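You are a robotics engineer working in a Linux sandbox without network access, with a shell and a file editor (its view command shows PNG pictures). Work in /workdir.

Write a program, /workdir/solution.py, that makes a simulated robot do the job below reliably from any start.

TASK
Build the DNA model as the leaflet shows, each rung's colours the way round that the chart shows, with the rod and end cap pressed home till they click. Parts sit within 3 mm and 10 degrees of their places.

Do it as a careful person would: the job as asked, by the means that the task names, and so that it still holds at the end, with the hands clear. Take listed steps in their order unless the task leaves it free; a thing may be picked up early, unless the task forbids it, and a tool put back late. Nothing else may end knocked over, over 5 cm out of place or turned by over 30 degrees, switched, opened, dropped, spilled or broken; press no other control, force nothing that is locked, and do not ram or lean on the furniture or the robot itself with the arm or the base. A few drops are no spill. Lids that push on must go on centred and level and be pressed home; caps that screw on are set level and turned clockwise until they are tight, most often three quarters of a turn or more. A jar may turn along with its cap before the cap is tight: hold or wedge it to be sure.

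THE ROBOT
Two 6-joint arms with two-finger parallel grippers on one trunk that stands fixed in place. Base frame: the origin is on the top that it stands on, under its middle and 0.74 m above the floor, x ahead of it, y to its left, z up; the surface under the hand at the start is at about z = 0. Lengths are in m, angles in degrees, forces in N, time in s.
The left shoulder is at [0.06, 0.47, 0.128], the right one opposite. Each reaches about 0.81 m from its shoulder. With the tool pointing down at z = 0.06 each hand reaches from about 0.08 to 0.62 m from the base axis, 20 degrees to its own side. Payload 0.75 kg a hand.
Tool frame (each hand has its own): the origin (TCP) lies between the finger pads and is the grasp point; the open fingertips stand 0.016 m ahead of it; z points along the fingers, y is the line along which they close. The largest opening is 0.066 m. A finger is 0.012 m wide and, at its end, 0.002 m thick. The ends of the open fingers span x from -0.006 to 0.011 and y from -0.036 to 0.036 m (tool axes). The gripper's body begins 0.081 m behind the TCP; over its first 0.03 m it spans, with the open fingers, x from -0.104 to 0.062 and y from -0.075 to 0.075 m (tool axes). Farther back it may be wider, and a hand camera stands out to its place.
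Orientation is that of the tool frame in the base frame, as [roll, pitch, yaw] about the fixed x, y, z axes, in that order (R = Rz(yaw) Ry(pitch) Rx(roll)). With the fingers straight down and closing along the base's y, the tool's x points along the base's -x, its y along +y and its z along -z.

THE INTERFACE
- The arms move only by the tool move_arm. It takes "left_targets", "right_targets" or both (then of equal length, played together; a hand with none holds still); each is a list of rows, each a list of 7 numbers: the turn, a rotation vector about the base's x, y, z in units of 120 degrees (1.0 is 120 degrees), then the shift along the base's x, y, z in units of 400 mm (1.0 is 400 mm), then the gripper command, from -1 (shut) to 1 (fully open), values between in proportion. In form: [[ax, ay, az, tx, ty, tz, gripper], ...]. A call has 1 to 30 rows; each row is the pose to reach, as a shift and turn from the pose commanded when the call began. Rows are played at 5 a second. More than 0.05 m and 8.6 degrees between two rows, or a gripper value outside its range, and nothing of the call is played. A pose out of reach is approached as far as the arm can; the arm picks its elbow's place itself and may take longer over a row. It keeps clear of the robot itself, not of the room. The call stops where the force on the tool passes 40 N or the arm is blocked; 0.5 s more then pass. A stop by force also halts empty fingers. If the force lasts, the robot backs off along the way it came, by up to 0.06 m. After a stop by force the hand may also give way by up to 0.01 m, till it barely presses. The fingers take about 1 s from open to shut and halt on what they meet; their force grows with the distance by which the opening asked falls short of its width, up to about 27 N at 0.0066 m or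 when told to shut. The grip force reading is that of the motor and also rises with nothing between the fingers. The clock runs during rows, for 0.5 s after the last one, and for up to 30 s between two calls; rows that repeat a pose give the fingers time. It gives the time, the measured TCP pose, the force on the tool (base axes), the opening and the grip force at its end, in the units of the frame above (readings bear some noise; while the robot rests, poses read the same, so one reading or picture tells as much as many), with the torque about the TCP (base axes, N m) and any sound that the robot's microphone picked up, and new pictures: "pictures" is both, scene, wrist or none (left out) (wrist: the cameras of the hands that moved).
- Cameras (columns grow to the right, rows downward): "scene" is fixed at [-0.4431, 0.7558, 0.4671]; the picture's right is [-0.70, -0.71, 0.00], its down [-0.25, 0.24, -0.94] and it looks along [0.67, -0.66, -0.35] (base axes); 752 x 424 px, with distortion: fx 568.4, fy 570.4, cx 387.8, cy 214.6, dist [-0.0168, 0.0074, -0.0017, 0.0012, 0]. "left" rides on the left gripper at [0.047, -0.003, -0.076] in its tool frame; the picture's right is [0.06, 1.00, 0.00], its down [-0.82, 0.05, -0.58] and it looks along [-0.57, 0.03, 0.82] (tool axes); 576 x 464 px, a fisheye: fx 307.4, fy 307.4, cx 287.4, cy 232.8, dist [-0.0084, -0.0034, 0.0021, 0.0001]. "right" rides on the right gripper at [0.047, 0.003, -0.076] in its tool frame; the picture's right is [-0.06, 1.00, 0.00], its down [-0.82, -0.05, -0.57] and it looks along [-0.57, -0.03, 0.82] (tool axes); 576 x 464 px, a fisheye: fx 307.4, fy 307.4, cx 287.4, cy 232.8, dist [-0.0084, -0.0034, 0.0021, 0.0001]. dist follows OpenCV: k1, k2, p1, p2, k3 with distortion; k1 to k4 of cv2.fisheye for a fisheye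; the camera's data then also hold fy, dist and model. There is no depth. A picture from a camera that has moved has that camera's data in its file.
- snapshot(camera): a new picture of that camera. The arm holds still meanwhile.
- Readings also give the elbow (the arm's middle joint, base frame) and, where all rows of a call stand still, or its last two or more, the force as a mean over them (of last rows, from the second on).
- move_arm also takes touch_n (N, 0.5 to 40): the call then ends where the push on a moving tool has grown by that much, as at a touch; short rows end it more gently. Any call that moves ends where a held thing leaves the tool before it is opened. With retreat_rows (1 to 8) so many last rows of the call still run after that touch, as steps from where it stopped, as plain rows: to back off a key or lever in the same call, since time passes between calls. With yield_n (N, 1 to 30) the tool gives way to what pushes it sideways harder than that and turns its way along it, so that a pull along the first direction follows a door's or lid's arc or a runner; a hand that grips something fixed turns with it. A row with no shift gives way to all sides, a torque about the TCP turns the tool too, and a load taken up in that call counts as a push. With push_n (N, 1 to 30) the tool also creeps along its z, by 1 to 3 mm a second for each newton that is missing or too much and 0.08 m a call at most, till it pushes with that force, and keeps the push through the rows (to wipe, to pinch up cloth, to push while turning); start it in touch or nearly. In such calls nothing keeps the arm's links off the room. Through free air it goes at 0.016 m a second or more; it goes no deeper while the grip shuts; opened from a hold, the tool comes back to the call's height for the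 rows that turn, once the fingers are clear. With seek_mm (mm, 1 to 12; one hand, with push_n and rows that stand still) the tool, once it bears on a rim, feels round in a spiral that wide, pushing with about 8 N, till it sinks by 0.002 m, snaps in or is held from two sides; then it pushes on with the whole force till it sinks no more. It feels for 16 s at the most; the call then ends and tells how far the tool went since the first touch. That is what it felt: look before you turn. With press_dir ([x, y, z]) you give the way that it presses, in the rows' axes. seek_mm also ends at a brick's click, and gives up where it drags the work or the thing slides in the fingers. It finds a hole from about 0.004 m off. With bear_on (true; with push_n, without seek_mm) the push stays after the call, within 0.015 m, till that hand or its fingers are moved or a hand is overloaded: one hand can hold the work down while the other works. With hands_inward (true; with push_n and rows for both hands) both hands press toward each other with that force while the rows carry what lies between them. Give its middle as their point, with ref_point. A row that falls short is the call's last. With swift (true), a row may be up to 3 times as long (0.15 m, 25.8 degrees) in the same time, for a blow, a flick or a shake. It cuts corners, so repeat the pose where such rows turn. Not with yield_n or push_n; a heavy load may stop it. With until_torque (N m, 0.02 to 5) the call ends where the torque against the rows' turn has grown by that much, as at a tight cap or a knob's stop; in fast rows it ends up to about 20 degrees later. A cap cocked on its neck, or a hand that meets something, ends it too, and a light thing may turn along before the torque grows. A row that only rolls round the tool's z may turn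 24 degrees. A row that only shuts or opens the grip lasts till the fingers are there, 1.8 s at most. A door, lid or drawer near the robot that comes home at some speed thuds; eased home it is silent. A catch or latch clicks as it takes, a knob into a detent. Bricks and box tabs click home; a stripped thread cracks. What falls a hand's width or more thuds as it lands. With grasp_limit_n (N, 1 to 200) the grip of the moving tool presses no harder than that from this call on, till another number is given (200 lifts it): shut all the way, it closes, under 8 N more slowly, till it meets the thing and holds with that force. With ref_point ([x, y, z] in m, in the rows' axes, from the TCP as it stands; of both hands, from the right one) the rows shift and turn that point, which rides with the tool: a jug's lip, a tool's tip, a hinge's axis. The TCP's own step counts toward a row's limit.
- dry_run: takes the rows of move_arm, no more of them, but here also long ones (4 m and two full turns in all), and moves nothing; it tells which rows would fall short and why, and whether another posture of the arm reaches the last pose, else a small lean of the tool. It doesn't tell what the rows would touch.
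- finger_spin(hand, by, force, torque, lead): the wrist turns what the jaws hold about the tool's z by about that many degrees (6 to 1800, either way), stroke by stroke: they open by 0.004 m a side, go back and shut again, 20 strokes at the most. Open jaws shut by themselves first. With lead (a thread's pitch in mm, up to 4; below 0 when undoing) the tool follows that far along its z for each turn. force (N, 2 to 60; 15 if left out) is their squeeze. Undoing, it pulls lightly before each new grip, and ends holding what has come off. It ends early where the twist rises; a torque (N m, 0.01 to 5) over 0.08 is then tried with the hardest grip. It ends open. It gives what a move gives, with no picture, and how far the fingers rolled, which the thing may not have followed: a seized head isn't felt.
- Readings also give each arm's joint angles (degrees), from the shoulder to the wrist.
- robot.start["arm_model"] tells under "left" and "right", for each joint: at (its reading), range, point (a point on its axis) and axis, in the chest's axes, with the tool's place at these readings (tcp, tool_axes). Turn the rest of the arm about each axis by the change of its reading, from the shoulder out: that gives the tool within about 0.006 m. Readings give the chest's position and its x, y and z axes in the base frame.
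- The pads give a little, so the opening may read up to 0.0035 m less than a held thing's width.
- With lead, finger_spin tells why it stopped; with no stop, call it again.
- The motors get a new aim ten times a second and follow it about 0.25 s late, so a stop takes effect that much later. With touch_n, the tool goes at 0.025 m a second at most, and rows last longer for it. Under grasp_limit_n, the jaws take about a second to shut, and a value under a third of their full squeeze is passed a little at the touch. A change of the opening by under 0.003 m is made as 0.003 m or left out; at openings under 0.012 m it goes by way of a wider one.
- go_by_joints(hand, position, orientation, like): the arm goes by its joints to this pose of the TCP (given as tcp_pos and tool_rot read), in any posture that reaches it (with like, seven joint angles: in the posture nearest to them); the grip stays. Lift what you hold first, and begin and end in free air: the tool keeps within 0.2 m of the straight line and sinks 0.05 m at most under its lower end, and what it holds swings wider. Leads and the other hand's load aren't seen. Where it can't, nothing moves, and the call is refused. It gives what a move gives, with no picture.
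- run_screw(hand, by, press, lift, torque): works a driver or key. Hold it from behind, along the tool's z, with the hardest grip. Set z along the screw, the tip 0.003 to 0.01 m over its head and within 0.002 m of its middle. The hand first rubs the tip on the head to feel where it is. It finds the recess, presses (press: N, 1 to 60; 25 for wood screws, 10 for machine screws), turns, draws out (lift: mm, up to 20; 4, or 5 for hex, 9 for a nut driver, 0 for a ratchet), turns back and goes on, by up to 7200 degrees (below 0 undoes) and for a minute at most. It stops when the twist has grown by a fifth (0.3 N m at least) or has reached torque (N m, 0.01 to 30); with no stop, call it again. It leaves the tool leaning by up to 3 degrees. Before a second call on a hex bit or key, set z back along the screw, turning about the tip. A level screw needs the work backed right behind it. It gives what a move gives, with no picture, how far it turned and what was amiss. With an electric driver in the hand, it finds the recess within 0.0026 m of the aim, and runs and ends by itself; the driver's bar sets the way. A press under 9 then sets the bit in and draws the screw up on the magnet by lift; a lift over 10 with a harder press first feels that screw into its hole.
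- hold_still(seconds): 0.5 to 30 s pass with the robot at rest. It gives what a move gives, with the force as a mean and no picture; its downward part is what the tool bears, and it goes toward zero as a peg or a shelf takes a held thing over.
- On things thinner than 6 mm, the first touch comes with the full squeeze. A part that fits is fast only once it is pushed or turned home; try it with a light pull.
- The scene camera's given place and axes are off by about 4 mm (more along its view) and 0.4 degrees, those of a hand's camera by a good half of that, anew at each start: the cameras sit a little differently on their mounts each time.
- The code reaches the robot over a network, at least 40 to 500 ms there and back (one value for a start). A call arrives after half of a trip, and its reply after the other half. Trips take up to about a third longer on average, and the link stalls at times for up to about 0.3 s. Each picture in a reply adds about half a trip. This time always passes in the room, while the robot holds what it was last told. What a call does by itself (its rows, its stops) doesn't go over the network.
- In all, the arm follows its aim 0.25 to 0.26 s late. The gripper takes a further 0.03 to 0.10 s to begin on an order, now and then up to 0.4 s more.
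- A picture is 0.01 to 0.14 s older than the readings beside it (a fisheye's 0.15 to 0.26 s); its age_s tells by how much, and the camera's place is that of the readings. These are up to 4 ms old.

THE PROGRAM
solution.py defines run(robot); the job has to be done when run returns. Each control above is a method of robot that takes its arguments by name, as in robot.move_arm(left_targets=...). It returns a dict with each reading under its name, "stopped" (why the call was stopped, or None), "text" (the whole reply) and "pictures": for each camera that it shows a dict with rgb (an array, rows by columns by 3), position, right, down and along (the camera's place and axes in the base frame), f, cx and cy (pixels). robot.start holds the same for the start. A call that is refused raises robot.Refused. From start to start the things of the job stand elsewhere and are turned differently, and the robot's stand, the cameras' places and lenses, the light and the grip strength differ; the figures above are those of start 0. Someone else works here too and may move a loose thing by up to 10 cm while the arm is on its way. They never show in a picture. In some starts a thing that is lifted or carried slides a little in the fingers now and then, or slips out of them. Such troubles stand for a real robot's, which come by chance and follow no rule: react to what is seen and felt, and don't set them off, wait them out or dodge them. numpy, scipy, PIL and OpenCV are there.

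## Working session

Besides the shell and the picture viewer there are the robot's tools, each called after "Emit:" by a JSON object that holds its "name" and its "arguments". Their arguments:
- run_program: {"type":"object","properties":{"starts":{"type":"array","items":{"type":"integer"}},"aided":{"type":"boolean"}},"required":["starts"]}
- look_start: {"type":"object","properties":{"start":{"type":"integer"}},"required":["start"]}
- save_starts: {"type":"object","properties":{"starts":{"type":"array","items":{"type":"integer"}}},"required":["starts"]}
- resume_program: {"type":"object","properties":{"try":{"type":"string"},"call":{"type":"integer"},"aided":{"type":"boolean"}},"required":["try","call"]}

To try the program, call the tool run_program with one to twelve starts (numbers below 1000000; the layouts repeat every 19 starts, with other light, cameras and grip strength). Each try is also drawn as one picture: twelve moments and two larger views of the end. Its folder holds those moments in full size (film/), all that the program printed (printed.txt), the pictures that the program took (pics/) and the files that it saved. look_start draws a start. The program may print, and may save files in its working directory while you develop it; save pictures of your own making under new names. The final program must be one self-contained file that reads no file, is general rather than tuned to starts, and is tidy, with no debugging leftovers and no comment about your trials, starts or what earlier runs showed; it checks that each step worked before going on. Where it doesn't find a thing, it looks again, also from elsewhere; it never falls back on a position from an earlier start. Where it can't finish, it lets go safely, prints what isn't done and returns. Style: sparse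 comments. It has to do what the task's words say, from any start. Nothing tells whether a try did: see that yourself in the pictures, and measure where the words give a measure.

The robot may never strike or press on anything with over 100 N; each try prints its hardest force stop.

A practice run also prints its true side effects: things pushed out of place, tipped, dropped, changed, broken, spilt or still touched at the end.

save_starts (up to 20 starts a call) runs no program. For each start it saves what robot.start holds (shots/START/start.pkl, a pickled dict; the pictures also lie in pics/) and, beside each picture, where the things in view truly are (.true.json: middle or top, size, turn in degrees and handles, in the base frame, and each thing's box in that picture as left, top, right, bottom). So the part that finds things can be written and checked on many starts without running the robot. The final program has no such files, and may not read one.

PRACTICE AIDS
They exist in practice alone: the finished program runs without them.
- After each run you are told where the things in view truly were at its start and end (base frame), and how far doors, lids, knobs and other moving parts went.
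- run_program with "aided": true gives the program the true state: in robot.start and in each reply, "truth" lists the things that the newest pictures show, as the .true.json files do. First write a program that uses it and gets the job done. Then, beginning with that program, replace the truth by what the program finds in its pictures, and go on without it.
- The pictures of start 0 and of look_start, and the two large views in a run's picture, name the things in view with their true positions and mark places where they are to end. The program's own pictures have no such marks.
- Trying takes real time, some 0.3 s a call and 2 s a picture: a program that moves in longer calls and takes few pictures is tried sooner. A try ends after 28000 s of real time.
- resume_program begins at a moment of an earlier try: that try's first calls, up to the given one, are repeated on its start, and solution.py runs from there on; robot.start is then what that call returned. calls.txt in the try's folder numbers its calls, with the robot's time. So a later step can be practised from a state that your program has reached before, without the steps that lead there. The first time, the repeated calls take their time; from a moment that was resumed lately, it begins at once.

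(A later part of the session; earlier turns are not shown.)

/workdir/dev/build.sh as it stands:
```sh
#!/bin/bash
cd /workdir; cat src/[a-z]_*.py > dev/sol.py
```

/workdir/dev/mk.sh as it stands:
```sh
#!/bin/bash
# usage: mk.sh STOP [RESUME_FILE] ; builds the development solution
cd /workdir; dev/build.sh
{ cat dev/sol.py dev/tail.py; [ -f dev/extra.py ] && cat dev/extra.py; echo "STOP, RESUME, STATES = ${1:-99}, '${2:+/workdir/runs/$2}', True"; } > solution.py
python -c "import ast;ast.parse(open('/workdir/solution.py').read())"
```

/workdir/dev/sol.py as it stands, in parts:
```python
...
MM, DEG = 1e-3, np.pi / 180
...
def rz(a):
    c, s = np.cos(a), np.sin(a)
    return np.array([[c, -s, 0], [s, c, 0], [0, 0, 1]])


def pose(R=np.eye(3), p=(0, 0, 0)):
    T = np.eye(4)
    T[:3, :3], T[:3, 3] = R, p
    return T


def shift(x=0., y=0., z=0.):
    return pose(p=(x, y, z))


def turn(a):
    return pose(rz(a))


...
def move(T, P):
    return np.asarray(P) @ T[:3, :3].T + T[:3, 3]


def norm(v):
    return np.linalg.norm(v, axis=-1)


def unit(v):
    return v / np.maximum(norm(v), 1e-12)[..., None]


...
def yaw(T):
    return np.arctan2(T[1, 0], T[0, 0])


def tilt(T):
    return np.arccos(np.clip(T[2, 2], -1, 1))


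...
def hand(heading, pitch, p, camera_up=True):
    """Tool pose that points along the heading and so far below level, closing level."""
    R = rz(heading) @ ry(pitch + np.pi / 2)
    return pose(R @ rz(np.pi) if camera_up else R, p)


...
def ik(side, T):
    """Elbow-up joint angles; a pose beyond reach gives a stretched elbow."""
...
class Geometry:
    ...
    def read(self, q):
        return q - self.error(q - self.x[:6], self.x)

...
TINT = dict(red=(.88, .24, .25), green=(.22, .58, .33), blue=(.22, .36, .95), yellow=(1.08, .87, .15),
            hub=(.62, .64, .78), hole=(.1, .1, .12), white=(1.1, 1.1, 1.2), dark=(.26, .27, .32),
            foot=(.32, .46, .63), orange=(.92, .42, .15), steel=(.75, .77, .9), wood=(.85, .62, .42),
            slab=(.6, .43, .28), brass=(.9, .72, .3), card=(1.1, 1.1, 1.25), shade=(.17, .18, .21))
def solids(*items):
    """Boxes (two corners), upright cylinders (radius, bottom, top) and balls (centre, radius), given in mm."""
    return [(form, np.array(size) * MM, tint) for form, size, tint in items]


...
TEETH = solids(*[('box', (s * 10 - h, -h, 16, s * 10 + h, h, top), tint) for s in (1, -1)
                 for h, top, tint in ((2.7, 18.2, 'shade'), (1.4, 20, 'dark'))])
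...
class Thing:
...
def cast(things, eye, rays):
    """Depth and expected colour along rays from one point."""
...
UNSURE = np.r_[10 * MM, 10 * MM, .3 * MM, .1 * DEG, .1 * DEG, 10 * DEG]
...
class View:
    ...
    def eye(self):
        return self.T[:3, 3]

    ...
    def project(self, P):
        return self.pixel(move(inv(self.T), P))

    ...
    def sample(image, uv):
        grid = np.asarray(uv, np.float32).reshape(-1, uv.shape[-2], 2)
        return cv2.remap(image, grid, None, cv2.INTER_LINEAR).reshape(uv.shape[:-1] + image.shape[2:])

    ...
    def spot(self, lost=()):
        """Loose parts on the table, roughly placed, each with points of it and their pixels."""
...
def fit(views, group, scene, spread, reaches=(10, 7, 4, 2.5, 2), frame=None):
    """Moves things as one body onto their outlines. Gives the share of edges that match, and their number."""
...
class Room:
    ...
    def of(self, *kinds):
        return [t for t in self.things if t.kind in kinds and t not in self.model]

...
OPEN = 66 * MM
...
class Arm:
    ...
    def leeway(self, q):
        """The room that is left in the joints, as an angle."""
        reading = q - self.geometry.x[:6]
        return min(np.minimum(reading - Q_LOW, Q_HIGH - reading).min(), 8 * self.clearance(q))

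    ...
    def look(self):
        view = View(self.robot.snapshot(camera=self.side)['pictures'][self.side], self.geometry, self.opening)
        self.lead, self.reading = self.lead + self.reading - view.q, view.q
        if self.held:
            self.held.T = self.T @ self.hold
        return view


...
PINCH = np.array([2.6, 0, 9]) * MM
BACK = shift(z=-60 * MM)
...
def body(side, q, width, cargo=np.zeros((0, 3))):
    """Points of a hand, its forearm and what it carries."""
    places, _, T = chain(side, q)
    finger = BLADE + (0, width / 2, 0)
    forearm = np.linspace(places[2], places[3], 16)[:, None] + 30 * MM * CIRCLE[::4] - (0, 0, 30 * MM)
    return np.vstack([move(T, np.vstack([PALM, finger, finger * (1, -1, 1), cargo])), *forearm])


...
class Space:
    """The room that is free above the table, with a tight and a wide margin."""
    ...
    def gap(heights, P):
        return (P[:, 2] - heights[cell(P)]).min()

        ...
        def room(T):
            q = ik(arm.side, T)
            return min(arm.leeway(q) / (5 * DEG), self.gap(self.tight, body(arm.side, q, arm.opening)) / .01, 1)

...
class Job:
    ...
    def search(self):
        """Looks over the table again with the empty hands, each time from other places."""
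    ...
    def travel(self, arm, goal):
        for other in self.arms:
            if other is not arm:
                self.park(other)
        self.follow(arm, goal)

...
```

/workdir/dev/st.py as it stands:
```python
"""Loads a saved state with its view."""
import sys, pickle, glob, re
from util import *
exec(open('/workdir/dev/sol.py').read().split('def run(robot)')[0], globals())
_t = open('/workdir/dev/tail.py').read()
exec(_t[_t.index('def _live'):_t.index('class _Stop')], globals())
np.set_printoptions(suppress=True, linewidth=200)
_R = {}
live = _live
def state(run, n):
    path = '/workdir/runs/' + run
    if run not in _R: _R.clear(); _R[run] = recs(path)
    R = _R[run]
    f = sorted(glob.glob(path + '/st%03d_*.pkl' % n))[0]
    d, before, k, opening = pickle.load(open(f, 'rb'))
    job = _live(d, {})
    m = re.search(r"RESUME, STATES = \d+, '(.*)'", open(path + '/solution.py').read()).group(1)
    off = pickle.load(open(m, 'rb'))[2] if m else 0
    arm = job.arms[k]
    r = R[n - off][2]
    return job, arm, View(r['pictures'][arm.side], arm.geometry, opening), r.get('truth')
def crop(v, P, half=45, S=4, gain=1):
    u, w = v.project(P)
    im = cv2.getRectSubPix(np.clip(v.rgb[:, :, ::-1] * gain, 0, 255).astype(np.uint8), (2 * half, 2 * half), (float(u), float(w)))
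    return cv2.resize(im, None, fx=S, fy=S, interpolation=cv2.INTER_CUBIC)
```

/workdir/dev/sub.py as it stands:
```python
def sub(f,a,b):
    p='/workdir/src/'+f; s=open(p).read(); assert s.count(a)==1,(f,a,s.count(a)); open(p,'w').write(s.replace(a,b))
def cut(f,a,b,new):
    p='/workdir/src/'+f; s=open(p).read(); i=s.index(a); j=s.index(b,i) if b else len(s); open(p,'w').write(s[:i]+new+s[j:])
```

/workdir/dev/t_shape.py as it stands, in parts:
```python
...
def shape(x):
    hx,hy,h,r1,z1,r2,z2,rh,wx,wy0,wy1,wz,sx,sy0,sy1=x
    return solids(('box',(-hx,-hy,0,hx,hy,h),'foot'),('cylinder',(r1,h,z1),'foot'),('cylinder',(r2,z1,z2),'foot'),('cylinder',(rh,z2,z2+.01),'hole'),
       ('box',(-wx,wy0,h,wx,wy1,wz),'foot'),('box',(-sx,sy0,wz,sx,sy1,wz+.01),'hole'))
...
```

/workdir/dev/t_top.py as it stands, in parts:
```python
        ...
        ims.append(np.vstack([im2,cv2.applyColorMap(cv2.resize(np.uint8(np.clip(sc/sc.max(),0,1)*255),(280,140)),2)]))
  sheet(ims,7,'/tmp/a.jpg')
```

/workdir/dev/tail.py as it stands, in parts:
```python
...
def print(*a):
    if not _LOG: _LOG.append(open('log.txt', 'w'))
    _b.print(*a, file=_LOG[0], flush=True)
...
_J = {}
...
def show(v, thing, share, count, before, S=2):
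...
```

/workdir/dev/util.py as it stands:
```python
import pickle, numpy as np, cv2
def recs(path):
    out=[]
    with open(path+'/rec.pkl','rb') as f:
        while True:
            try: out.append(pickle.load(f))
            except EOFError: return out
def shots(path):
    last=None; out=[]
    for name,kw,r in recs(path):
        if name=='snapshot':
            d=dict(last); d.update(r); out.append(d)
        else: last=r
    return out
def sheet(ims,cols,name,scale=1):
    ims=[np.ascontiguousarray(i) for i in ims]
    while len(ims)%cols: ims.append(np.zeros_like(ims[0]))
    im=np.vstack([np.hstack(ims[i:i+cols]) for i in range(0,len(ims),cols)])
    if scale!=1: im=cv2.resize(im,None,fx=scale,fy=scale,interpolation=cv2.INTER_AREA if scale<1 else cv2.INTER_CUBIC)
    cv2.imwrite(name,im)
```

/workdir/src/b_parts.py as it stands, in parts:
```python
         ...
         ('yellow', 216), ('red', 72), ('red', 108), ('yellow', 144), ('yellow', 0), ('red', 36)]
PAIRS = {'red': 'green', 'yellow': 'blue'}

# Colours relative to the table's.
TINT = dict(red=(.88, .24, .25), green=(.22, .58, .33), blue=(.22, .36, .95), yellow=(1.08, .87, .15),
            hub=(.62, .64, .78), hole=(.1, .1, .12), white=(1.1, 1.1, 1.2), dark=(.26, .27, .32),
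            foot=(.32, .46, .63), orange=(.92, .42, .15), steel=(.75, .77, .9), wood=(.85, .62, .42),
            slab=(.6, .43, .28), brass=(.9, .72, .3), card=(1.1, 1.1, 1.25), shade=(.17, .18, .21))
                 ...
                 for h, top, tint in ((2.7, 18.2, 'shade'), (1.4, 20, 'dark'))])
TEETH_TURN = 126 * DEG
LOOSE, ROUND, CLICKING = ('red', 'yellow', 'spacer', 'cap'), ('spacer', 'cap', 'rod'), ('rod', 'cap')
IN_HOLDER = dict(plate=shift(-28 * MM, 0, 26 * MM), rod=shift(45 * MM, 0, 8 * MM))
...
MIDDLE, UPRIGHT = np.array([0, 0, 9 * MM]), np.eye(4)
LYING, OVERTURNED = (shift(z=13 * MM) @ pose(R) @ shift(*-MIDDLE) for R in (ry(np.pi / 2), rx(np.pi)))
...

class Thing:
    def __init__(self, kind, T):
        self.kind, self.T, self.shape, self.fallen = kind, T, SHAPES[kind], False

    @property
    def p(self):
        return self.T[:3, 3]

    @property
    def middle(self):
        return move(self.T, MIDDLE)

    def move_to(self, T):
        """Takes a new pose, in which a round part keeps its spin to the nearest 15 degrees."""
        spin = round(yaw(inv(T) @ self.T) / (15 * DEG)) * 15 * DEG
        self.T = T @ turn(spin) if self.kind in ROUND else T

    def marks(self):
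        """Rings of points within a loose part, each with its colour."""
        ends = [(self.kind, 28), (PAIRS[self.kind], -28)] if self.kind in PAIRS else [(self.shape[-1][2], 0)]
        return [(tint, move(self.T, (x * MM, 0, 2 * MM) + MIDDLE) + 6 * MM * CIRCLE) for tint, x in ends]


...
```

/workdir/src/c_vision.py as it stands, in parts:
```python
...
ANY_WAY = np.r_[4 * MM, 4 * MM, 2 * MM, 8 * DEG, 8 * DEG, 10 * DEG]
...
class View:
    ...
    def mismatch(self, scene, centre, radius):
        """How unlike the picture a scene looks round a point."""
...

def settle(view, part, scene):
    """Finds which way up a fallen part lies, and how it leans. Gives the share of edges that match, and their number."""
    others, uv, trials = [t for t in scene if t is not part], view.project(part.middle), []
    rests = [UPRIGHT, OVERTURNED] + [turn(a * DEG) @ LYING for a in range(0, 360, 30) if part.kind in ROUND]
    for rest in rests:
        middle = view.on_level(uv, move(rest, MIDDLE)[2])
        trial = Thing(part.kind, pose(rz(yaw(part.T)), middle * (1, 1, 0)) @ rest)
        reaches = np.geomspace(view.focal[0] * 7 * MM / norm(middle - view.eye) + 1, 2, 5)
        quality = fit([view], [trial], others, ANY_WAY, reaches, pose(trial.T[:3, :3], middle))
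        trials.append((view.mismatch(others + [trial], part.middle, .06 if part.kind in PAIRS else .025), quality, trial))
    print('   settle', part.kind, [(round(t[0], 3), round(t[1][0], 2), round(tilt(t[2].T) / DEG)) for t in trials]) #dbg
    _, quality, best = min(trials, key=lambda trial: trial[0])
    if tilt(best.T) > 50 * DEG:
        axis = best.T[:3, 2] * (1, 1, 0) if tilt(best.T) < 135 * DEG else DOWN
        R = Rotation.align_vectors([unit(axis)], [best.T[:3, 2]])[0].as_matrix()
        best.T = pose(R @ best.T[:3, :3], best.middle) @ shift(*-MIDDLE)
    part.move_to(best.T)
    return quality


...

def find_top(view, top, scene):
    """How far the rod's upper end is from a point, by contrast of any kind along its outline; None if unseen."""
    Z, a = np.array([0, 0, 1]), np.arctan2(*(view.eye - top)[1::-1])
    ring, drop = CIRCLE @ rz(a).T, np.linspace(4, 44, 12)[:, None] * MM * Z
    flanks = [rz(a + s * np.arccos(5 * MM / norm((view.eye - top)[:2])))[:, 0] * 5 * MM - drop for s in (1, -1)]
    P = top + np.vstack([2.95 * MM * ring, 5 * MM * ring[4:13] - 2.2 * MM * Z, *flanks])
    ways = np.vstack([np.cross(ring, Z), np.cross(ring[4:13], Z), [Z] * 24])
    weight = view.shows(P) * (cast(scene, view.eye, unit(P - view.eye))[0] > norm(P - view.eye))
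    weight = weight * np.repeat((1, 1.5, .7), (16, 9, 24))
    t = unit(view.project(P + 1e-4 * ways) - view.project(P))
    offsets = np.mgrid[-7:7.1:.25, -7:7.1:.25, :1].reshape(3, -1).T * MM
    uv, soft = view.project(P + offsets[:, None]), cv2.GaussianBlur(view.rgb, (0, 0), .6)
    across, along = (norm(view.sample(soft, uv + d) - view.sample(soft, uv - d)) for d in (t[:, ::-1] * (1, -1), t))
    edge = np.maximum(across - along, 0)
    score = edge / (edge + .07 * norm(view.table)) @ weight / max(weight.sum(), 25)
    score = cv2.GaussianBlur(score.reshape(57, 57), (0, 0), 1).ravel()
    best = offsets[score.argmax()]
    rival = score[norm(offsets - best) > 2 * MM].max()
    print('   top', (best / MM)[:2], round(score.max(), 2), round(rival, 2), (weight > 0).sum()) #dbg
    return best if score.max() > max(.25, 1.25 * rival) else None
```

```bash
cd /workdir/dev; cat > q.py <<'E'
from st import *
import builtins,st,os
st.print=lambda *a:None
tints=[(.92,.42,.15),(1.1,.5,.18),(1.25,.57,.2),(1.4,.64,.22)]
res=[]
for path in sorted(glob.glob('/workdir/runs/02[67]_*'))+['/workdir/runs/029_start1']:
    run=os.path.basename(path)
    for m in re.finditer(r'(\d+) fit cap share',open(path+'/log.txt').read()):
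        n=int(m.group(1))
        try: job,arm,v,tr=state(run,n)
        except Exception as e: continue
        cap=[t for t in job.room.things if t.kind=='cap']
        if not cap or tilt(cap[0].T)>.5: continue
        cap=cap[0]; T0=cap.T; row=[]
        for t in tints:
            TINT['orange']=t; cap.T=T0
            s,c=fit([v],[cap],job.room.things,UNSURE if T0[2,3]<.01 else np.r_[[3*MM]*3,[2*DEG]*3])
            row+=[s,norm(cap.p-T0[:3,3])*1000]
        res.append(row); builtins.print(run,n,'z%.2f'%T0[2,3],np.round(row,2))
res=np.array(res); builtins.print(res.mean(0).round(2),res.min(0).round(2),res.max(0).round(2))
E
timeout 570 python q.py | tail -70
```

```text
026_start20 506 z-0.00 [0.52 0.08 0.56 0.18 0.74 0.43 0.83 0.52]
026_start20 514 z0.28 [1.   0.02 1.   0.03 1.   0.05 0.76 0.03]
026_start20 527 z0.24 [0.89 0.22 0.94 1.19 0.96 1.73 0.88 2.22]
026_start21 481 z-0.00 [1.   0.15 1.   0.16 1.   0.16 1.   0.17]
026_start21 489 z0.28 [0.86 0.29 0.86 0.29 0.9  0.13 0.79 0.13]
026_start21 502 z0.24 [0.83 0.28 0.83 0.23 0.83 0.17 1.   0.11]
026_start24 597 z-0.00 [0.42 0.03 0.64 0.33 0.67 0.34 1.   0.45]
026_start24 606 z0.28 [0.81 0.73 0.84 0.73 0.81 0.33 0.52 1.39]
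026_start24 619 z0.24 [0.86 0.44 0.92 0.7  0.96 0.8  0.96 0.87]
026_start25 572 z-0.00 [0.85 0.18 0.85 0.18 0.85 0.18 0.89 0.18]
026_start25 580 z0.28 [0.83 0.05 0.83 0.07 0.89 0.09 0.72 0.18]
026_start25 593 z0.24 [0.98 0.08 0.98 0.95 0.94 1.31 0.89 1.46]
026_start26 541 z-0.00 [0.81 0.17 0.9  0.27 0.92 0.27 0.84 0.23]
026_start26 550 z0.28 [0.97 0.2  0.97 0.18 0.97 0.2  0.69 0.36]
026_start26 564 z0.24 [0.88 0.95 0.87 0.16 0.94 0.42 0.91 0.95]
026_start30 602 z-0.00 [0.66 0.11 0.81 0.16 0.76 0.17 0.73 0.12]
026_start30 619 z-0.00 [0.84 0.2  0.89 0.25 0.86 0.22 0.82 0.22]
026_start30 629 z0.28 [0.79 0.08 0.65 0.03 0.58 0.17 0.7  0.12]
026_start30 642 z0.24 [0.83 0.13 0.93 1.11 0.95 1.36 0.93 1.46]
026_start31 514 z-0.00 [0.67 0.14 0.69 0.19 0.76 0.32 0.98 0.53]
026_start31 522 z0.28 [0.89 0.04 0.89 0.04 0.84 0.06 0.74 0.11]
026_start31 535 z0.24 [0.91 0.42 0.9  0.71 0.94 1.1  0.92 1.28]
026_start32 457 z-0.00 [0.59 0.13 0.83 0.6  0.85 0.53 0.91 0.51]
026_start32 465 z0.28 [0.84 0.04 0.84 0.1  0.84 0.12 0.58 0.6 ]
026_start32 478 z0.24 [0.98 0.25 0.98 1.12 1.   1.53 1.   1.73]
027_start19 531 z-0.00 [0.67 0.07 0.69 0.15 0.89 0.3  0.97 0.39]
027_start19 539 z0.28 [0.88 0.08 0.97 0.14 0.88 0.23 0.73 0.27]
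027_start19 551 z0.24 [0.71 0.14 0.67 0.21 0.54 0.87 0.52 0.42]
027_start22 498 z-0.00 [1.   0.15 1.   0.15 1.   0.16 1.   0.17]
027_start22 506 z0.28 [0.97 0.12 0.97 0.1  0.84 0.52 0.61 1.  ]
027_start22 519 z0.24 [0.91 0.03 0.91 0.38 0.85 0.13 0.85 0.14]
027_start27 580 z-0.00 [0.69 0.11 0.86 0.27 0.88 0.27 0.82 0.27]
027_start27 597 z-0.00 [0.85 0.16 0.89 0.16 1.   0.17 1.   0.19]
027_start27 606 z0.28 [1.   0.01 0.95 0.15 0.95 0.2  0.64 0.25]
027_start27 620 z0.24 [0.84 0.28 0.84 0.36 0.86 0.84 0.9  1.36]
027_start28 535 z-0.00 [0.92 0.16 0.95 0.16 0.95 0.17 0.78 0.15]
027_start28 543 z0.28 [0.85 0.03 0.76 0.06 0.53 0.06 0.22 2.93]
027_start28 557 z0.24 [0.85 0.64 0.88 0.63 0.91 1.28 0.85 1.54]
027_start29 603 z-0.00 [0.89 0.08 0.92 0.09 0.9  0.08 0.81 0.04]
027_start29 611 z0.28 [0.89 0.12 0.79 0.46 0.83 0.26 0.53 0.37]
027_start29 624 z0.24 [0.92 0.21 0.93 0.25 0.98 0.37 0.98 0.49]
027_start33 485 z-0.00 [0.69 0.16 0.83 0.28 0.91 0.33 1.   0.3 ]
027_start33 494 z0.28 [0.83 0.02 0.83 0.06 0.83 0.12 0.72 0.14]
027_start33 507 z0.24 [0.92 0.35 0.87 0.18 0.83 0.72 0.77 0.99]
027_start34 529 z-0.00 [0.36 0.04 0.78 0.21 1.   0.38 1.   0.38]
027_start34 537 z0.28 [0.7  0.28 0.72 0.14 0.72 0.33 0.59 0.74]
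027_start34 546 z0.28 [0.61 0.22 0.64 0.22 0.68 0.47 0.5  0.75]
027_start34 559 z0.24 [0.88 0.3  0.88 0.13 0.91 0.28 0.91 0.4 ]
027_start35 513 z-0.00 [0.33 0.03 0.92 0.26 1.   0.42 1.   0.41]
027_start35 546 z-0.00 [0.81 0.11 1.   0.34 1.   0.35 1.   0.35]
027_start35 554 z0.28 [0.91 0.06 0.91 0.13 0.91 0.21 0.55 0.32]
027_start35 568 z0.24 [0.86 0.02 0.86 0.41 0.83 0.48 0.97 0.62]
027_start36 645 z-0.00 [1.   0.18 1.   0.19 1.   0.19 1.   0.2 ]
027_start36 653 z0.28 [0.7  0.16 0.7  0.32 0.63 0.59 0.4  0.43]
027_start36 662 z0.28 [0.67 0.29 0.58 0.6  0.56 0.35 0.39 0.8 ]
027_start36 676 z0.24 [0.86 0.12 0.88 0.49 0.92 1.78 0.84 1.64]
027_start37 564 z-0.00 [0.42 0.05 0.81 0.3  1.   0.33 1.   0.34]
027_start37 574 z0.28 [1.   0.11 1.   0.14 1.   0.18 0.81 0.33]
027_start37 587 z0.24 [0.81 0.05 0.86 0.09 0.93 0.29 0.75 0.28]
029_start1 52 z-0.00 [0.78 0.17 0.89 0.24 0.86 0.24 0.77 0.21]
029_start1 180 z-0.00 [0.62 0.2  0.57 0.13 0.47 0.71 0.48 0.55]
[0.81 0.18 0.85 0.3  0.86 0.44 0.8  0.59] [0.33 0.01 0.56 0.03 0.47 0.05 0.22 0.03] [1.   0.95 1.   1.19 1.   1.78 1.   2.93]
```

```bash
cd /workdir/dev; cat > q.py <<'E'
from sub import *
sub('b_parts.py','orange=(.92, .42, .15)','orange=(1.1, .5, .18)')
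E
python q.py; cat > extra.py <<'E'

def _build(self):
    room = self.room; robot = _J['robot']; arm = self.arms[0]; arm.width = OPEN
    for kind in ('cap', 'spacer'):
        part = room.of(kind)[0]; P = part.middle * (1, 1, 0)
        for pitch in (48, 70, 90, 110, 141):
            poses = [hand(h * DEG, pitch * DEG, P + (0, 0, .013)) @ shift(*-PINCH) @ BACK for h in range(0, 360, 45)]
            space = Space(room, [part])
            poses = [T for T in poses if arm.leeway(ik('left', T)) > .1 and space.gap(space.tight, body('left', ik('left', T), OPEN)) > .006]
            for T in poses[::2]:
                self.travel(arm, T); v = arm.look(); show(v, part, 0, 0, part.T); print('VIEW', kind, robot.n, pitch)
Job.build = _build
E
./mk.sh 99 029_start1/ck00.pkl; rm extra.py
```

```text
(no output)
```

Emit:
{"name": "resume_program", "arguments": {"try": "029_start1", "call": 127, "aided": true}}

```text
start 1: the program ran to its end; ended at 456 s after 94 calls; force stops 0; side effects: none; picture: runs/030_start1/film.png
truly, at the start (base frame, m): model foot middle [0.267, -0.002, 0.017], turned -83.0 degrees; black spacer middle [0.403, 0.501, 0.01], turned -86.0 degrees; red and green rung middle [0.24, -0.223, 0.012], turned -169.0 degrees; red and green rung middle [0.138, 0.358, 0.012], turned 5.0 degrees; yellow and blue rung middle [0.281, 0.235, 0.012], turned -6.0 degrees; yellow and blue rung middle [0.424, 0.078, 0.012], turned -80.0 degrees; yellow and blue rung middle [0.383, -0.313, 0.012], turned 1.0 degrees; red and green rung middle [0.273, 0.13, 0.012], turned -4.0 degrees; yellow and blue rung middle [0.385, -0.06, 0.012], turned 89.0 degrees; red and green rung middle [0.297, 0.343, 0.012], turned 21.0 degrees; red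 and green rung middle [0.423, 0.234, 0.012], turned -18.0 degrees; yellow and blue rung middle [0.276, -0.141, 0.012], turned 171.0 degrees; yellow and blue rung middle [0.433, -0.191, 0.012], turned -10.0 degrees; red and green rung middle [0.177, -0.377, 0.012], turned 81.0 degrees; name plate middle [0.378, -0.4, 0.043], turned -1.0 degrees; centre rod middle [0.451, -0.401, 0.13], turned -91.0 degrees
truly, at the end (base frame, m): model foot middle [0.267, -0.002, 0.017], turned -83.0 degrees; black spacer middle [0.424, 0.386, 0.01], turned 130.0 degrees; red and green rung middle [0.24, -0.223, 0.012], turned -169.0 degrees; red and green rung middle [0.138, 0.358, 0.012], turned 5.0 degrees; yellow and blue rung middle [0.281, 0.235, 0.012], turned -6.0 degrees; yellow and blue rung middle [0.424, 0.078, 0.012], turned -80.0 degrees; yellow and blue rung middle [0.383, -0.313, 0.012], turned 1.0 degrees; red and green rung middle [0.273, 0.13, 0.012], turned -4.0 degrees; yellow and blue rung middle [0.385, -0.06, 0.012], turned 89.0 degrees; red and green rung middle [0.258, 0.295, 0.012], turned 21.0 degrees; red and green rung middle [0.423, 0.234, 0.012], turned -18.0 degrees; yellow and blue rung middle [0.276, -0.141, 0.012], turned 171.0 degrees; yellow and blue rung middle [0.433, -0.191, 0.012], turned -10.0 degrees; red and green rung middle [0.177, -0.377, 0.012], turned 81.0 degrees; name plate middle [0.378, -0.4, 0.043], turned -1.0 degrees; centre rod middle [0.451, -0.401, 0.13], turned -91.0 degrees
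0 steps;
```

```bash
cd /workdir/dev; grep VIEW ../runs/030_start1/log.txt | tr '\n' ';'; cat > q.py <<'E'
from st import *
ims=[]
for kind,n,p in re.findall(r'VIEW (\w+) (\d+) (\d+)',open('/workdir/runs/030_start1/log.txt').read()):
    job,arm,v,tr=state('030_start1',int(n))
    P=job.room.of(kind)[0].middle
    im=crop(v,P,55,2,1.0 if kind=='cap' else 1.8); cv2.putText(im,'%s %s'%(n,p),(2,14),0,.5,(255,0,0),1); ims.append(im)
while len(ims)%8: ims.append(ims[0]*0)
cv2.imwrite('/tmp/a.jpg',np.vstack([np.hstack(ims[i:i+8]) for i in range(0,len(ims),8)]))
E
python q.py
```

```text
VIEW cap 130 48;VIEW cap 132 48;VIEW cap 137 48;VIEW cap 140 70;VIEW cap 142 70;VIEW cap 144 70;VIEW cap 146 70;VIEW cap 149 90;VIEW cap 151 90;VIEW cap 153 90;VIEW cap 155 90;VIEW cap 158 110;VIEW cap 160 110;VIEW cap 162 110;VIEW cap 164 110;VIEW cap 169 141;VIEW cap 172 141;VIEW cap 177 141;VIEW spacer 180 48;VIEW spacer 182 48;VIEW spacer 186 48;VIEW spacer 189 70;VIEW spacer 191 70;VIEW spacer 193 70;VIEW spacer 195 70;VIEW spacer 198 90;VIEW spacer 200 90;VIEW spacer 202 90;VIEW spacer 204 90;VIEW spacer 207 110;VIEW spacer 209 110;VIEW spacer 211 110;VIEW spacer 213 110;VIEW spacer 217 141;VIEW spacer 221 141;
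```

View /tmp/a.jpg

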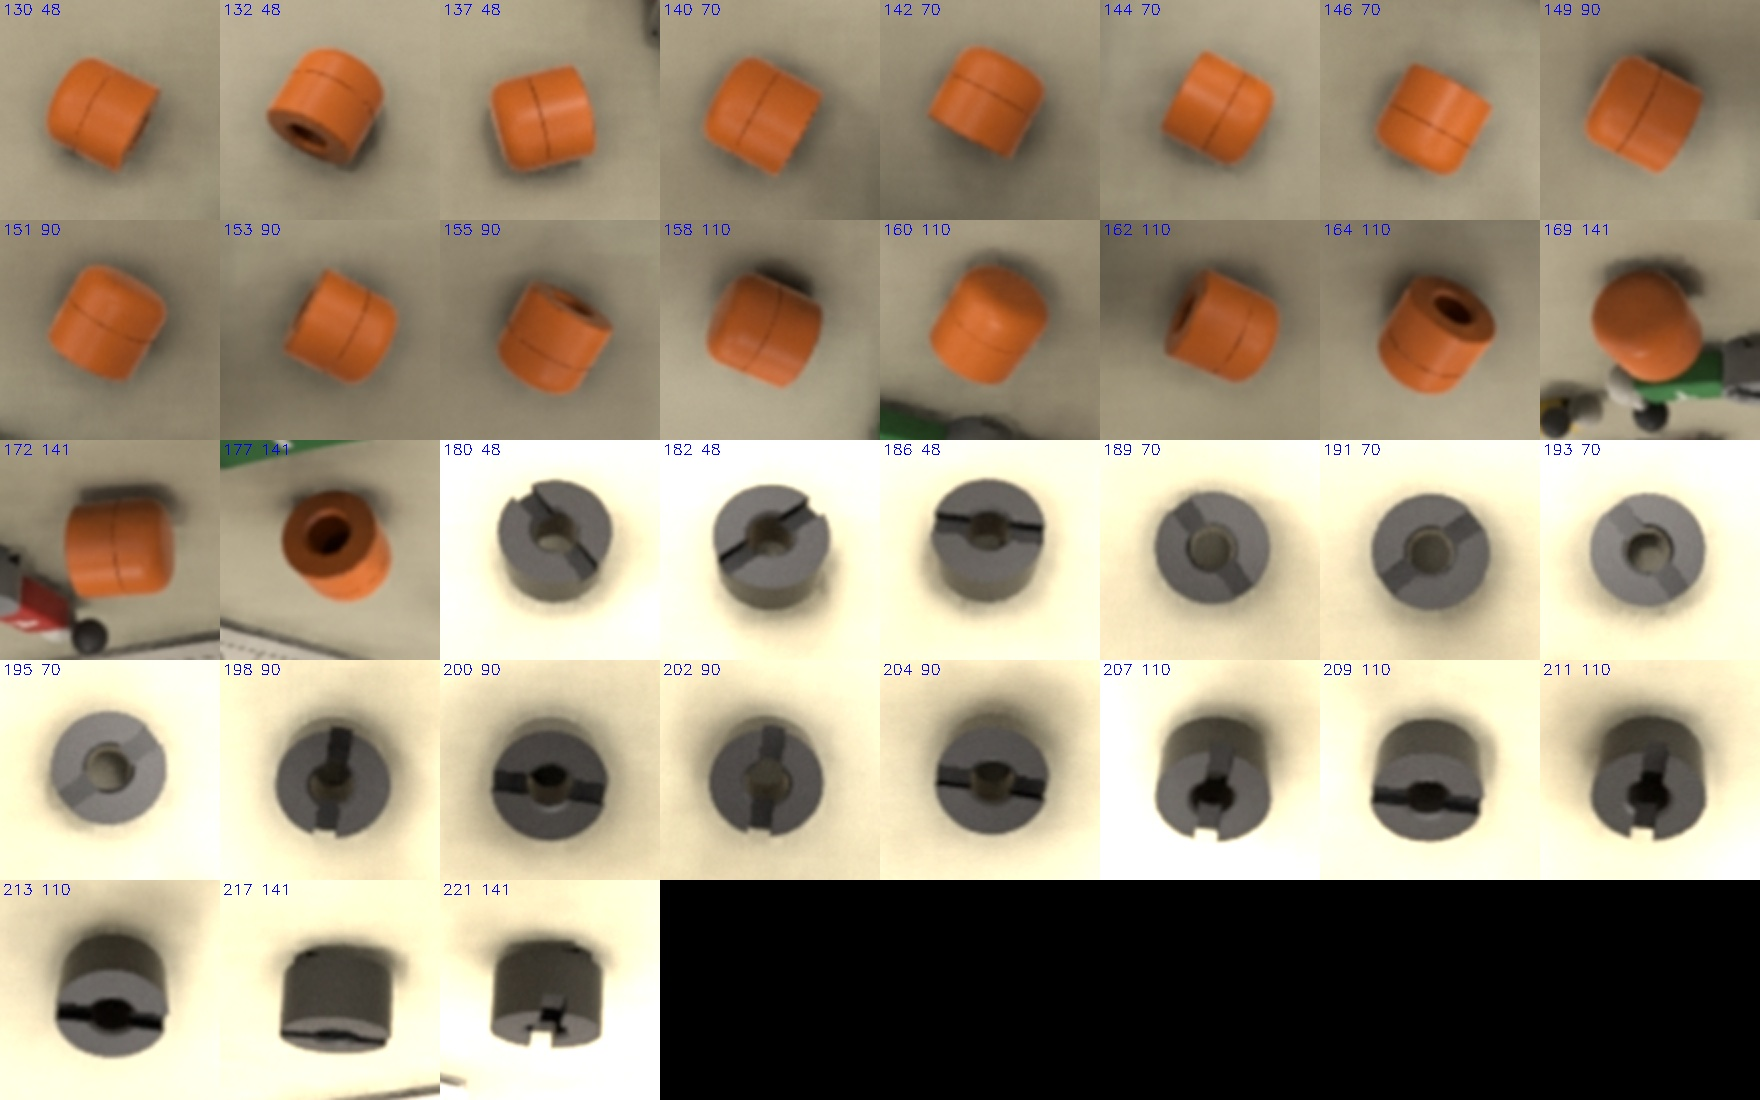

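```bash
cd /workdir/dev; ./build.sh; cat > t_face.py <<'E'
from st import *
import builtins,st,os
st.print=lambda *a:None
P_=builtins.print
GROOVE=solids(('box',(-13.8,-2.5,16,13.8,2.5,16.02),'shade'))
def scores(view,spacer,scene,extra,w):
    P = np.dstack([*np.mgrid[-14:14.1:.4, -14:14.1:.4], np.full((71, 71), 16)]) * MM
    ring, P = np.abs(norm(P[..., :2]) - 9.7 * MM) < w * MM, move(spacer.T, P)
    rays = unit(P - view.eye).reshape(-1, 3)
    def detail(image):
        soft = [cv2.GaussianBlur(image * ring, (0, 0), s) / (cv2.GaussianBlur(ring * 1., (0, 0), s) + 1e-9) for s in (1, 6)]
        return unit((soft[0] - soft[1])[ring])
    seen = detail(np.log(view.sample(view.rgb, view.project(P)).mean(2) + 5.))
    model=Thing('spacer',spacer.T); model.shape=model.shape[1:]+extra; out=[]
    for a in np.arange(-90,90,4)*DEG:
        model.T=spacer.T@turn(a); out.append(seen@detail(cast([model],view.eye,rays)[1][:,1].reshape(ring.shape)))
    return max(out)
def test(run,n,tag):
    job,arm,v,tr=state(run,n); s=job.room.of('spacer')[0]
    if tag=='over':
        f=[f[0] for f in v.spot(['spacer']) if f[0].kind=='spacer']
        if not f: P_(run,n,'no blob'); return
        s=f[0]
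    s.T=pose(np.eye(3),s.p*(1,1,0)); sh=fit([v],[s],[],UNSURE)
    P_(tag,run,n,'elev %d'%(np.arcsin(unit(v.eye-s.p)[2])/DEG),'share %.2f'%sh[0],[(round(float(scores(v,s,[],TEETH,w)),2),round(float(scores(v,s,[],GROOVE,w)),2)) for w in (3.1,3.7)])
for kind,n,p in re.findall(r'VIEW (spacer) (\d+) (\d+)',open('/workdir/runs/030_start1/log.txt').read()): test('030_start1',int(n),'over')
for path in sorted(glob.glob('/workdir/runs/02[67]_*')):
    m=re.search(r'(\d+) fit spacer share',open(path+'/log.txt').read())
    if m: test(os.path.basename(path),int(m.group(1)),'up')
E
timeout 570 python t_face.py
```

```text
over 030_start1 180 elev 67 share 0.45 [(0.41, 0.52), (0.29, 0.37)]
over 030_start1 182 elev 66 share 0.52 [(0.28, 0.64), (0.2, 0.56)]
over 030_start1 186 elev 67 share 0.53 [(0.17, 0.43), (0.12, 0.4)]
over 030_start1 189 elev 86 share 0.50 [(0.46, 0.74), (0.36, 0.62)]
over 030_start1 191 elev 87 share 0.52 [(0.45, 0.86), (0.36, 0.73)]
over 030_start1 193 elev 87 share 0.59 [(0.4, 0.6), (0.21, 0.31)]
over 030_start1 195 elev 87 share 0.45 [(0.41, 0.7), (0.21, 0.4)]
over 030_start1 198 elev 36 share 0.12 [(0.16, 0.29), (0.13, 0.27)]
over 030_start1 200 elev 73 share 0.54 [(0.35, 0.84), (0.32, 0.8)]
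over 030_start1 202 elev 73 share 0.45 [(0.52, 0.78), (0.34, 0.59)]
over 030_start1 204 elev 73 share 0.48 [(0.25, 0.82), (0.2, 0.77)]
over 030_start1 207 elev 54 share 0.54 [(0.21, 0.23), (0.16, 0.24)]
over 030_start1 209 elev 55 share 0.66 [(0.23, 0.66), (0.2, 0.63)]
over 030_start1 211 elev 53 share 0.54 [(0.25, 0.42), (0.21, 0.42)]
over 030_start1 213 elev 54 share 0.79 [(0.26, 0.76), (0.22, 0.72)]
030_start1 217 no blob
030_start1 221 no blob
up 026_start20 101 elev 67 share 0.96 [(0.81, 0.55), (0.82, 0.47)]
up 026_start21 103 elev 88 share 0.86 [(0.86, 0.56), (0.86, 0.51)]
up 026_start24 104 elev 66 share 0.90 [(0.78, 0.5), (0.79, 0.44)]
up 026_start25 103 elev 66 share 0.95 [(0.79, 0.57), (0.8, 0.5)]
up 026_start26 104 elev 66 share 0.95 [(0.77, 0.51), (0.79, 0.46)]
up 026_start30 102 elev 87 share 0.80 [(0.68, 0.26), (0.66, 0.24)]
up 026_start31 103 elev 65 share 0.78 [(0.57, 0.38), (0.58, 0.34)]
up 026_start32 102 elev 65 share 0.91 [(0.81, 0.45), (0.8, 0.42)]
up 027_start19 101 elev 65 share 0.84 [(0.8, 0.48), (0.8, 0.44)]
up 027_start22 107 elev 65 share 0.82 [(0.76, 0.46), (0.77, 0.43)]
up 027_start27 101 elev 86 share 0.77 [(0.64, 0.24), (0.58, 0.23)]
up 027_start28 114 elev 67 share 0.88 [(0.8, 0.57), (0.79, 0.54)]
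up 027_start29 103 elev 66 share 0.83 [(0.49, 0.25), (0.5, 0.21)]
up 027_start33 104 elev 66 share 0.96 [(0.78, 0.57), (0.81, 0.52)]
up 027_start34 103 elev 68 share 0.90 [(0.74, 0.52), (0.75, 0.48)]
up 027_start35 116 elev 66 share 0.88 [(0.82, 0.57), (0.8, 0.52)]
up 027_start36 233 elev 67 share 0.96 [(0.86, 0.59), (0.86, 0.52)]
up 027_start37 106 elev 66 share 0.83 [(0.72, 0.54), (0.72, 0.51)]
```

```bash
cd /workdir/dev; cp -r ../src ../bak/src_030; cat > q.py <<'E'
from sub import *
sub('b_parts.py','''TEETH_TURN = 126 * DEG
''','''TEETH_TURN, GROOVE = 126 * DEG, solids(('box', (-13.8, -2.5, 16, 13.8, 2.5, 16.02), 'shade'))
''')
sub('b_parts.py','''PAIRS = {'red': 'green', 'yellow': 'blue'}
''','''PAIRS = {'red': 'green', 'yellow': 'blue'}
LOOSE = dict(red=6, yellow=6, spacer=1, cap=1)
''')
sub('b_parts.py','''LOOSE, ROUND, CLICKING = ('red', 'yellow', 'spacer', 'cap'), ('spacer', 'cap', 'rod'), ('rod', 'cap')''','''ROUND, CLICKING = ('spacer', 'cap', 'rod'), ('rod', 'cap')''')
sub('b_parts.py','''class Thing:
    def __init__''','''class Thing:
    """A thing and its pose. Of a fallen one, only the place is known."""

    def __init__''')
cut('c_vision.py','def settle','def find_top','''def match_face(view, T, scene, marks):
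    """How well marks on the upper face of a spacer at T match the picture, for each of the turns in HALF_TURN."""
    P = np.dstack([*np.mgrid[-13:13.1:.4, -13:13.1:.4], np.full((66, 66), 16)]) * MM
    ring, P = np.abs(norm(P[..., :2]) - 9.7 * MM) < 3.1 * MM, move(T, P)
    rays = unit(P - view.eye).reshape(-1, 3)
    ring &= cast(scene, view.eye, rays)[0].reshape(ring.shape) > norm(P - view.eye)

    def detail(image):
        soft = [cv2.GaussianBlur(image * ring, (0, 0), s) / (cv2.GaussianBlur(ring * 1., (0, 0), s) + 1e-9) for s in (1, 6)]
        return unit((soft[0] - soft[1])[ring])

    seen = detail(np.log(view.sample(view.rgb, view.project(P)).mean(2) + 5.))
    model, scores = Thing('spacer', T), []
    model.shape = model.shape[1:] + marks
    for a in HALF_TURN:
        model.T = T @ turn(a + TEETH_TURN)
        scores.append(seen @ detail(cast([model], view.eye, rays)[1][:, 1].reshape(ring.shape)))
    return np.array(scores)


def find_teeth(view, spacer, scene):
    """Turns the spacer to where its two teeth show. Tells whether they show clearly."""
    scores = match_face(view, spacer.T, [t for t in scene if t is not spacer], TEETH)
    k = scores.argmax()
    clear = scores[k] > np.roll(scores, -k)[12:-11].max() + .12
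    print('   teeth', round(HALF_TURN[k] / DEG), round(scores[k], 2), round(np.roll(scores, -k)[12:-11].max(), 2)) #dbg
    if clear:
        spacer.T = spacer.T @ turn(HALF_TURN[k])
    return clear


def settle(views, part, scene):
    """Finds how a fallen part rests, by comparing each way with the pictures. Tells whether it was seen."""
    others, rung = [t for t in scene if t is not part], part.kind in PAIRS
    rests = [UPRIGHT, OVERTURNED] + [turn(a * DEG) @ LYING for a in range(0, 360, 15) if not rung]
    trials = [Thing(part.kind, pose(rz(yaw(part.T)), part.middle * (1, 1, 0)) @ rest) for rest in rests]
    costs, shares, grooved = np.zeros(len(rests)), np.zeros(len(rests)), 0
    for view in views:
        for k, trial in enumerate(trials):
            shares[k] += fit([view], [trial], others, ANY_WAY if rung else UNSURE, (14, 9, 5, 3, 2), shift(*trial.middle))[0]
            costs[k] += view.mismatch(others + [trial], part.middle, .06 if rung else .025)
        if part.kind == 'spacer':
            groove, teeth = (match_face(view, trials[0].T, others, marks).max() for marks in (GROOVE, TEETH))
            grooved += groove - teeth
    k = int(grooved > 0) if grooved and costs.argmin() < 2 else costs.argmin()
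    best = trials[k]
    print('   settle', part.kind, k, round(tilt(best.T) / DEG), best.middle.round(4), round(shares[k] / len(views), 2), round(grooved, 2), ((costs - costs.min()) * 1000).round().astype(int)) #dbg
    flat = pose(rz(yaw(best.T) * rung), best.middle * (1, 1, 0)) @ rests[k]
    part.T = best.T if rung and k == 0 and tilt(best.T) > 5 * DEG else flat
    return shares[k] > .35 * len(views)


''')
E
grep -n "ANY_WAY =" ../src/c_vision.py; python ../dev/t_fall.py --help 2>/dev/null | head -0; cat t_fall.py
```

```text
13:ANY_WAY = np.r_[4 * MM, 4 * MM, 2 * MM, 8 * DEG, 8 * DEG, 10 * DEG]
from st import *
import builtins,os,st,time
P=builtins.print; st.print=lambda *a:None; st.show=lambda *a:None
for run in sys.argv[1:]:
    ns=[int(os.path.basename(f)[2:5]) for f in sorted(glob.glob('/workdir/runs/%s/st*.pkl'%run))]
    L=open('/workdir/runs/%s/log.txt'%run).read()
    ns=[int(n) for n in re.findall(r'(\d+) fit foot share 0.00',L)]
    fallen=[eval(l[7:]) for l in L.split('\n') if l.startswith('FALLEN') and 'rung' in l]
    room=None
    for n in ns:
        job,arm,v,tr=state(run,n)
        if room is None: room=job.room; room.lost=['red','yellow','cap','spacer']; P(run,[(t['name'][:3],t['centre'],t['yaw'],t['tilt']) for t in fallen]); known=list(room.things)
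        t0=time.time(); old={id(t):t.T for t in room.things}; room.update(v)
        for t in room.things:
            if t.fallen and (id(t) not in old or old[id(t)] is not t.T): P('  ',n,'%.1fs'%(time.time()-t0),'d%.2f'%norm(t.p-v.eye),t.kind,(t.middle*1000).round(),round(yaw(t.T)/DEG),round(tilt(t.T)/DEG))
        for t in room.things:
            if t.fallen and norm(t.p-v.eye)<.2:
                q=settle(v,t,room.things); P('     close',n,t.kind,(t.middle*1000).round(),round(yaw(t.T)/DEG),round(tilt(t.T)/DEG),np.round(q,2),v.bears_out(t))
    P(' count',{k:len(room.of(k)) for k in LOOSE})
```

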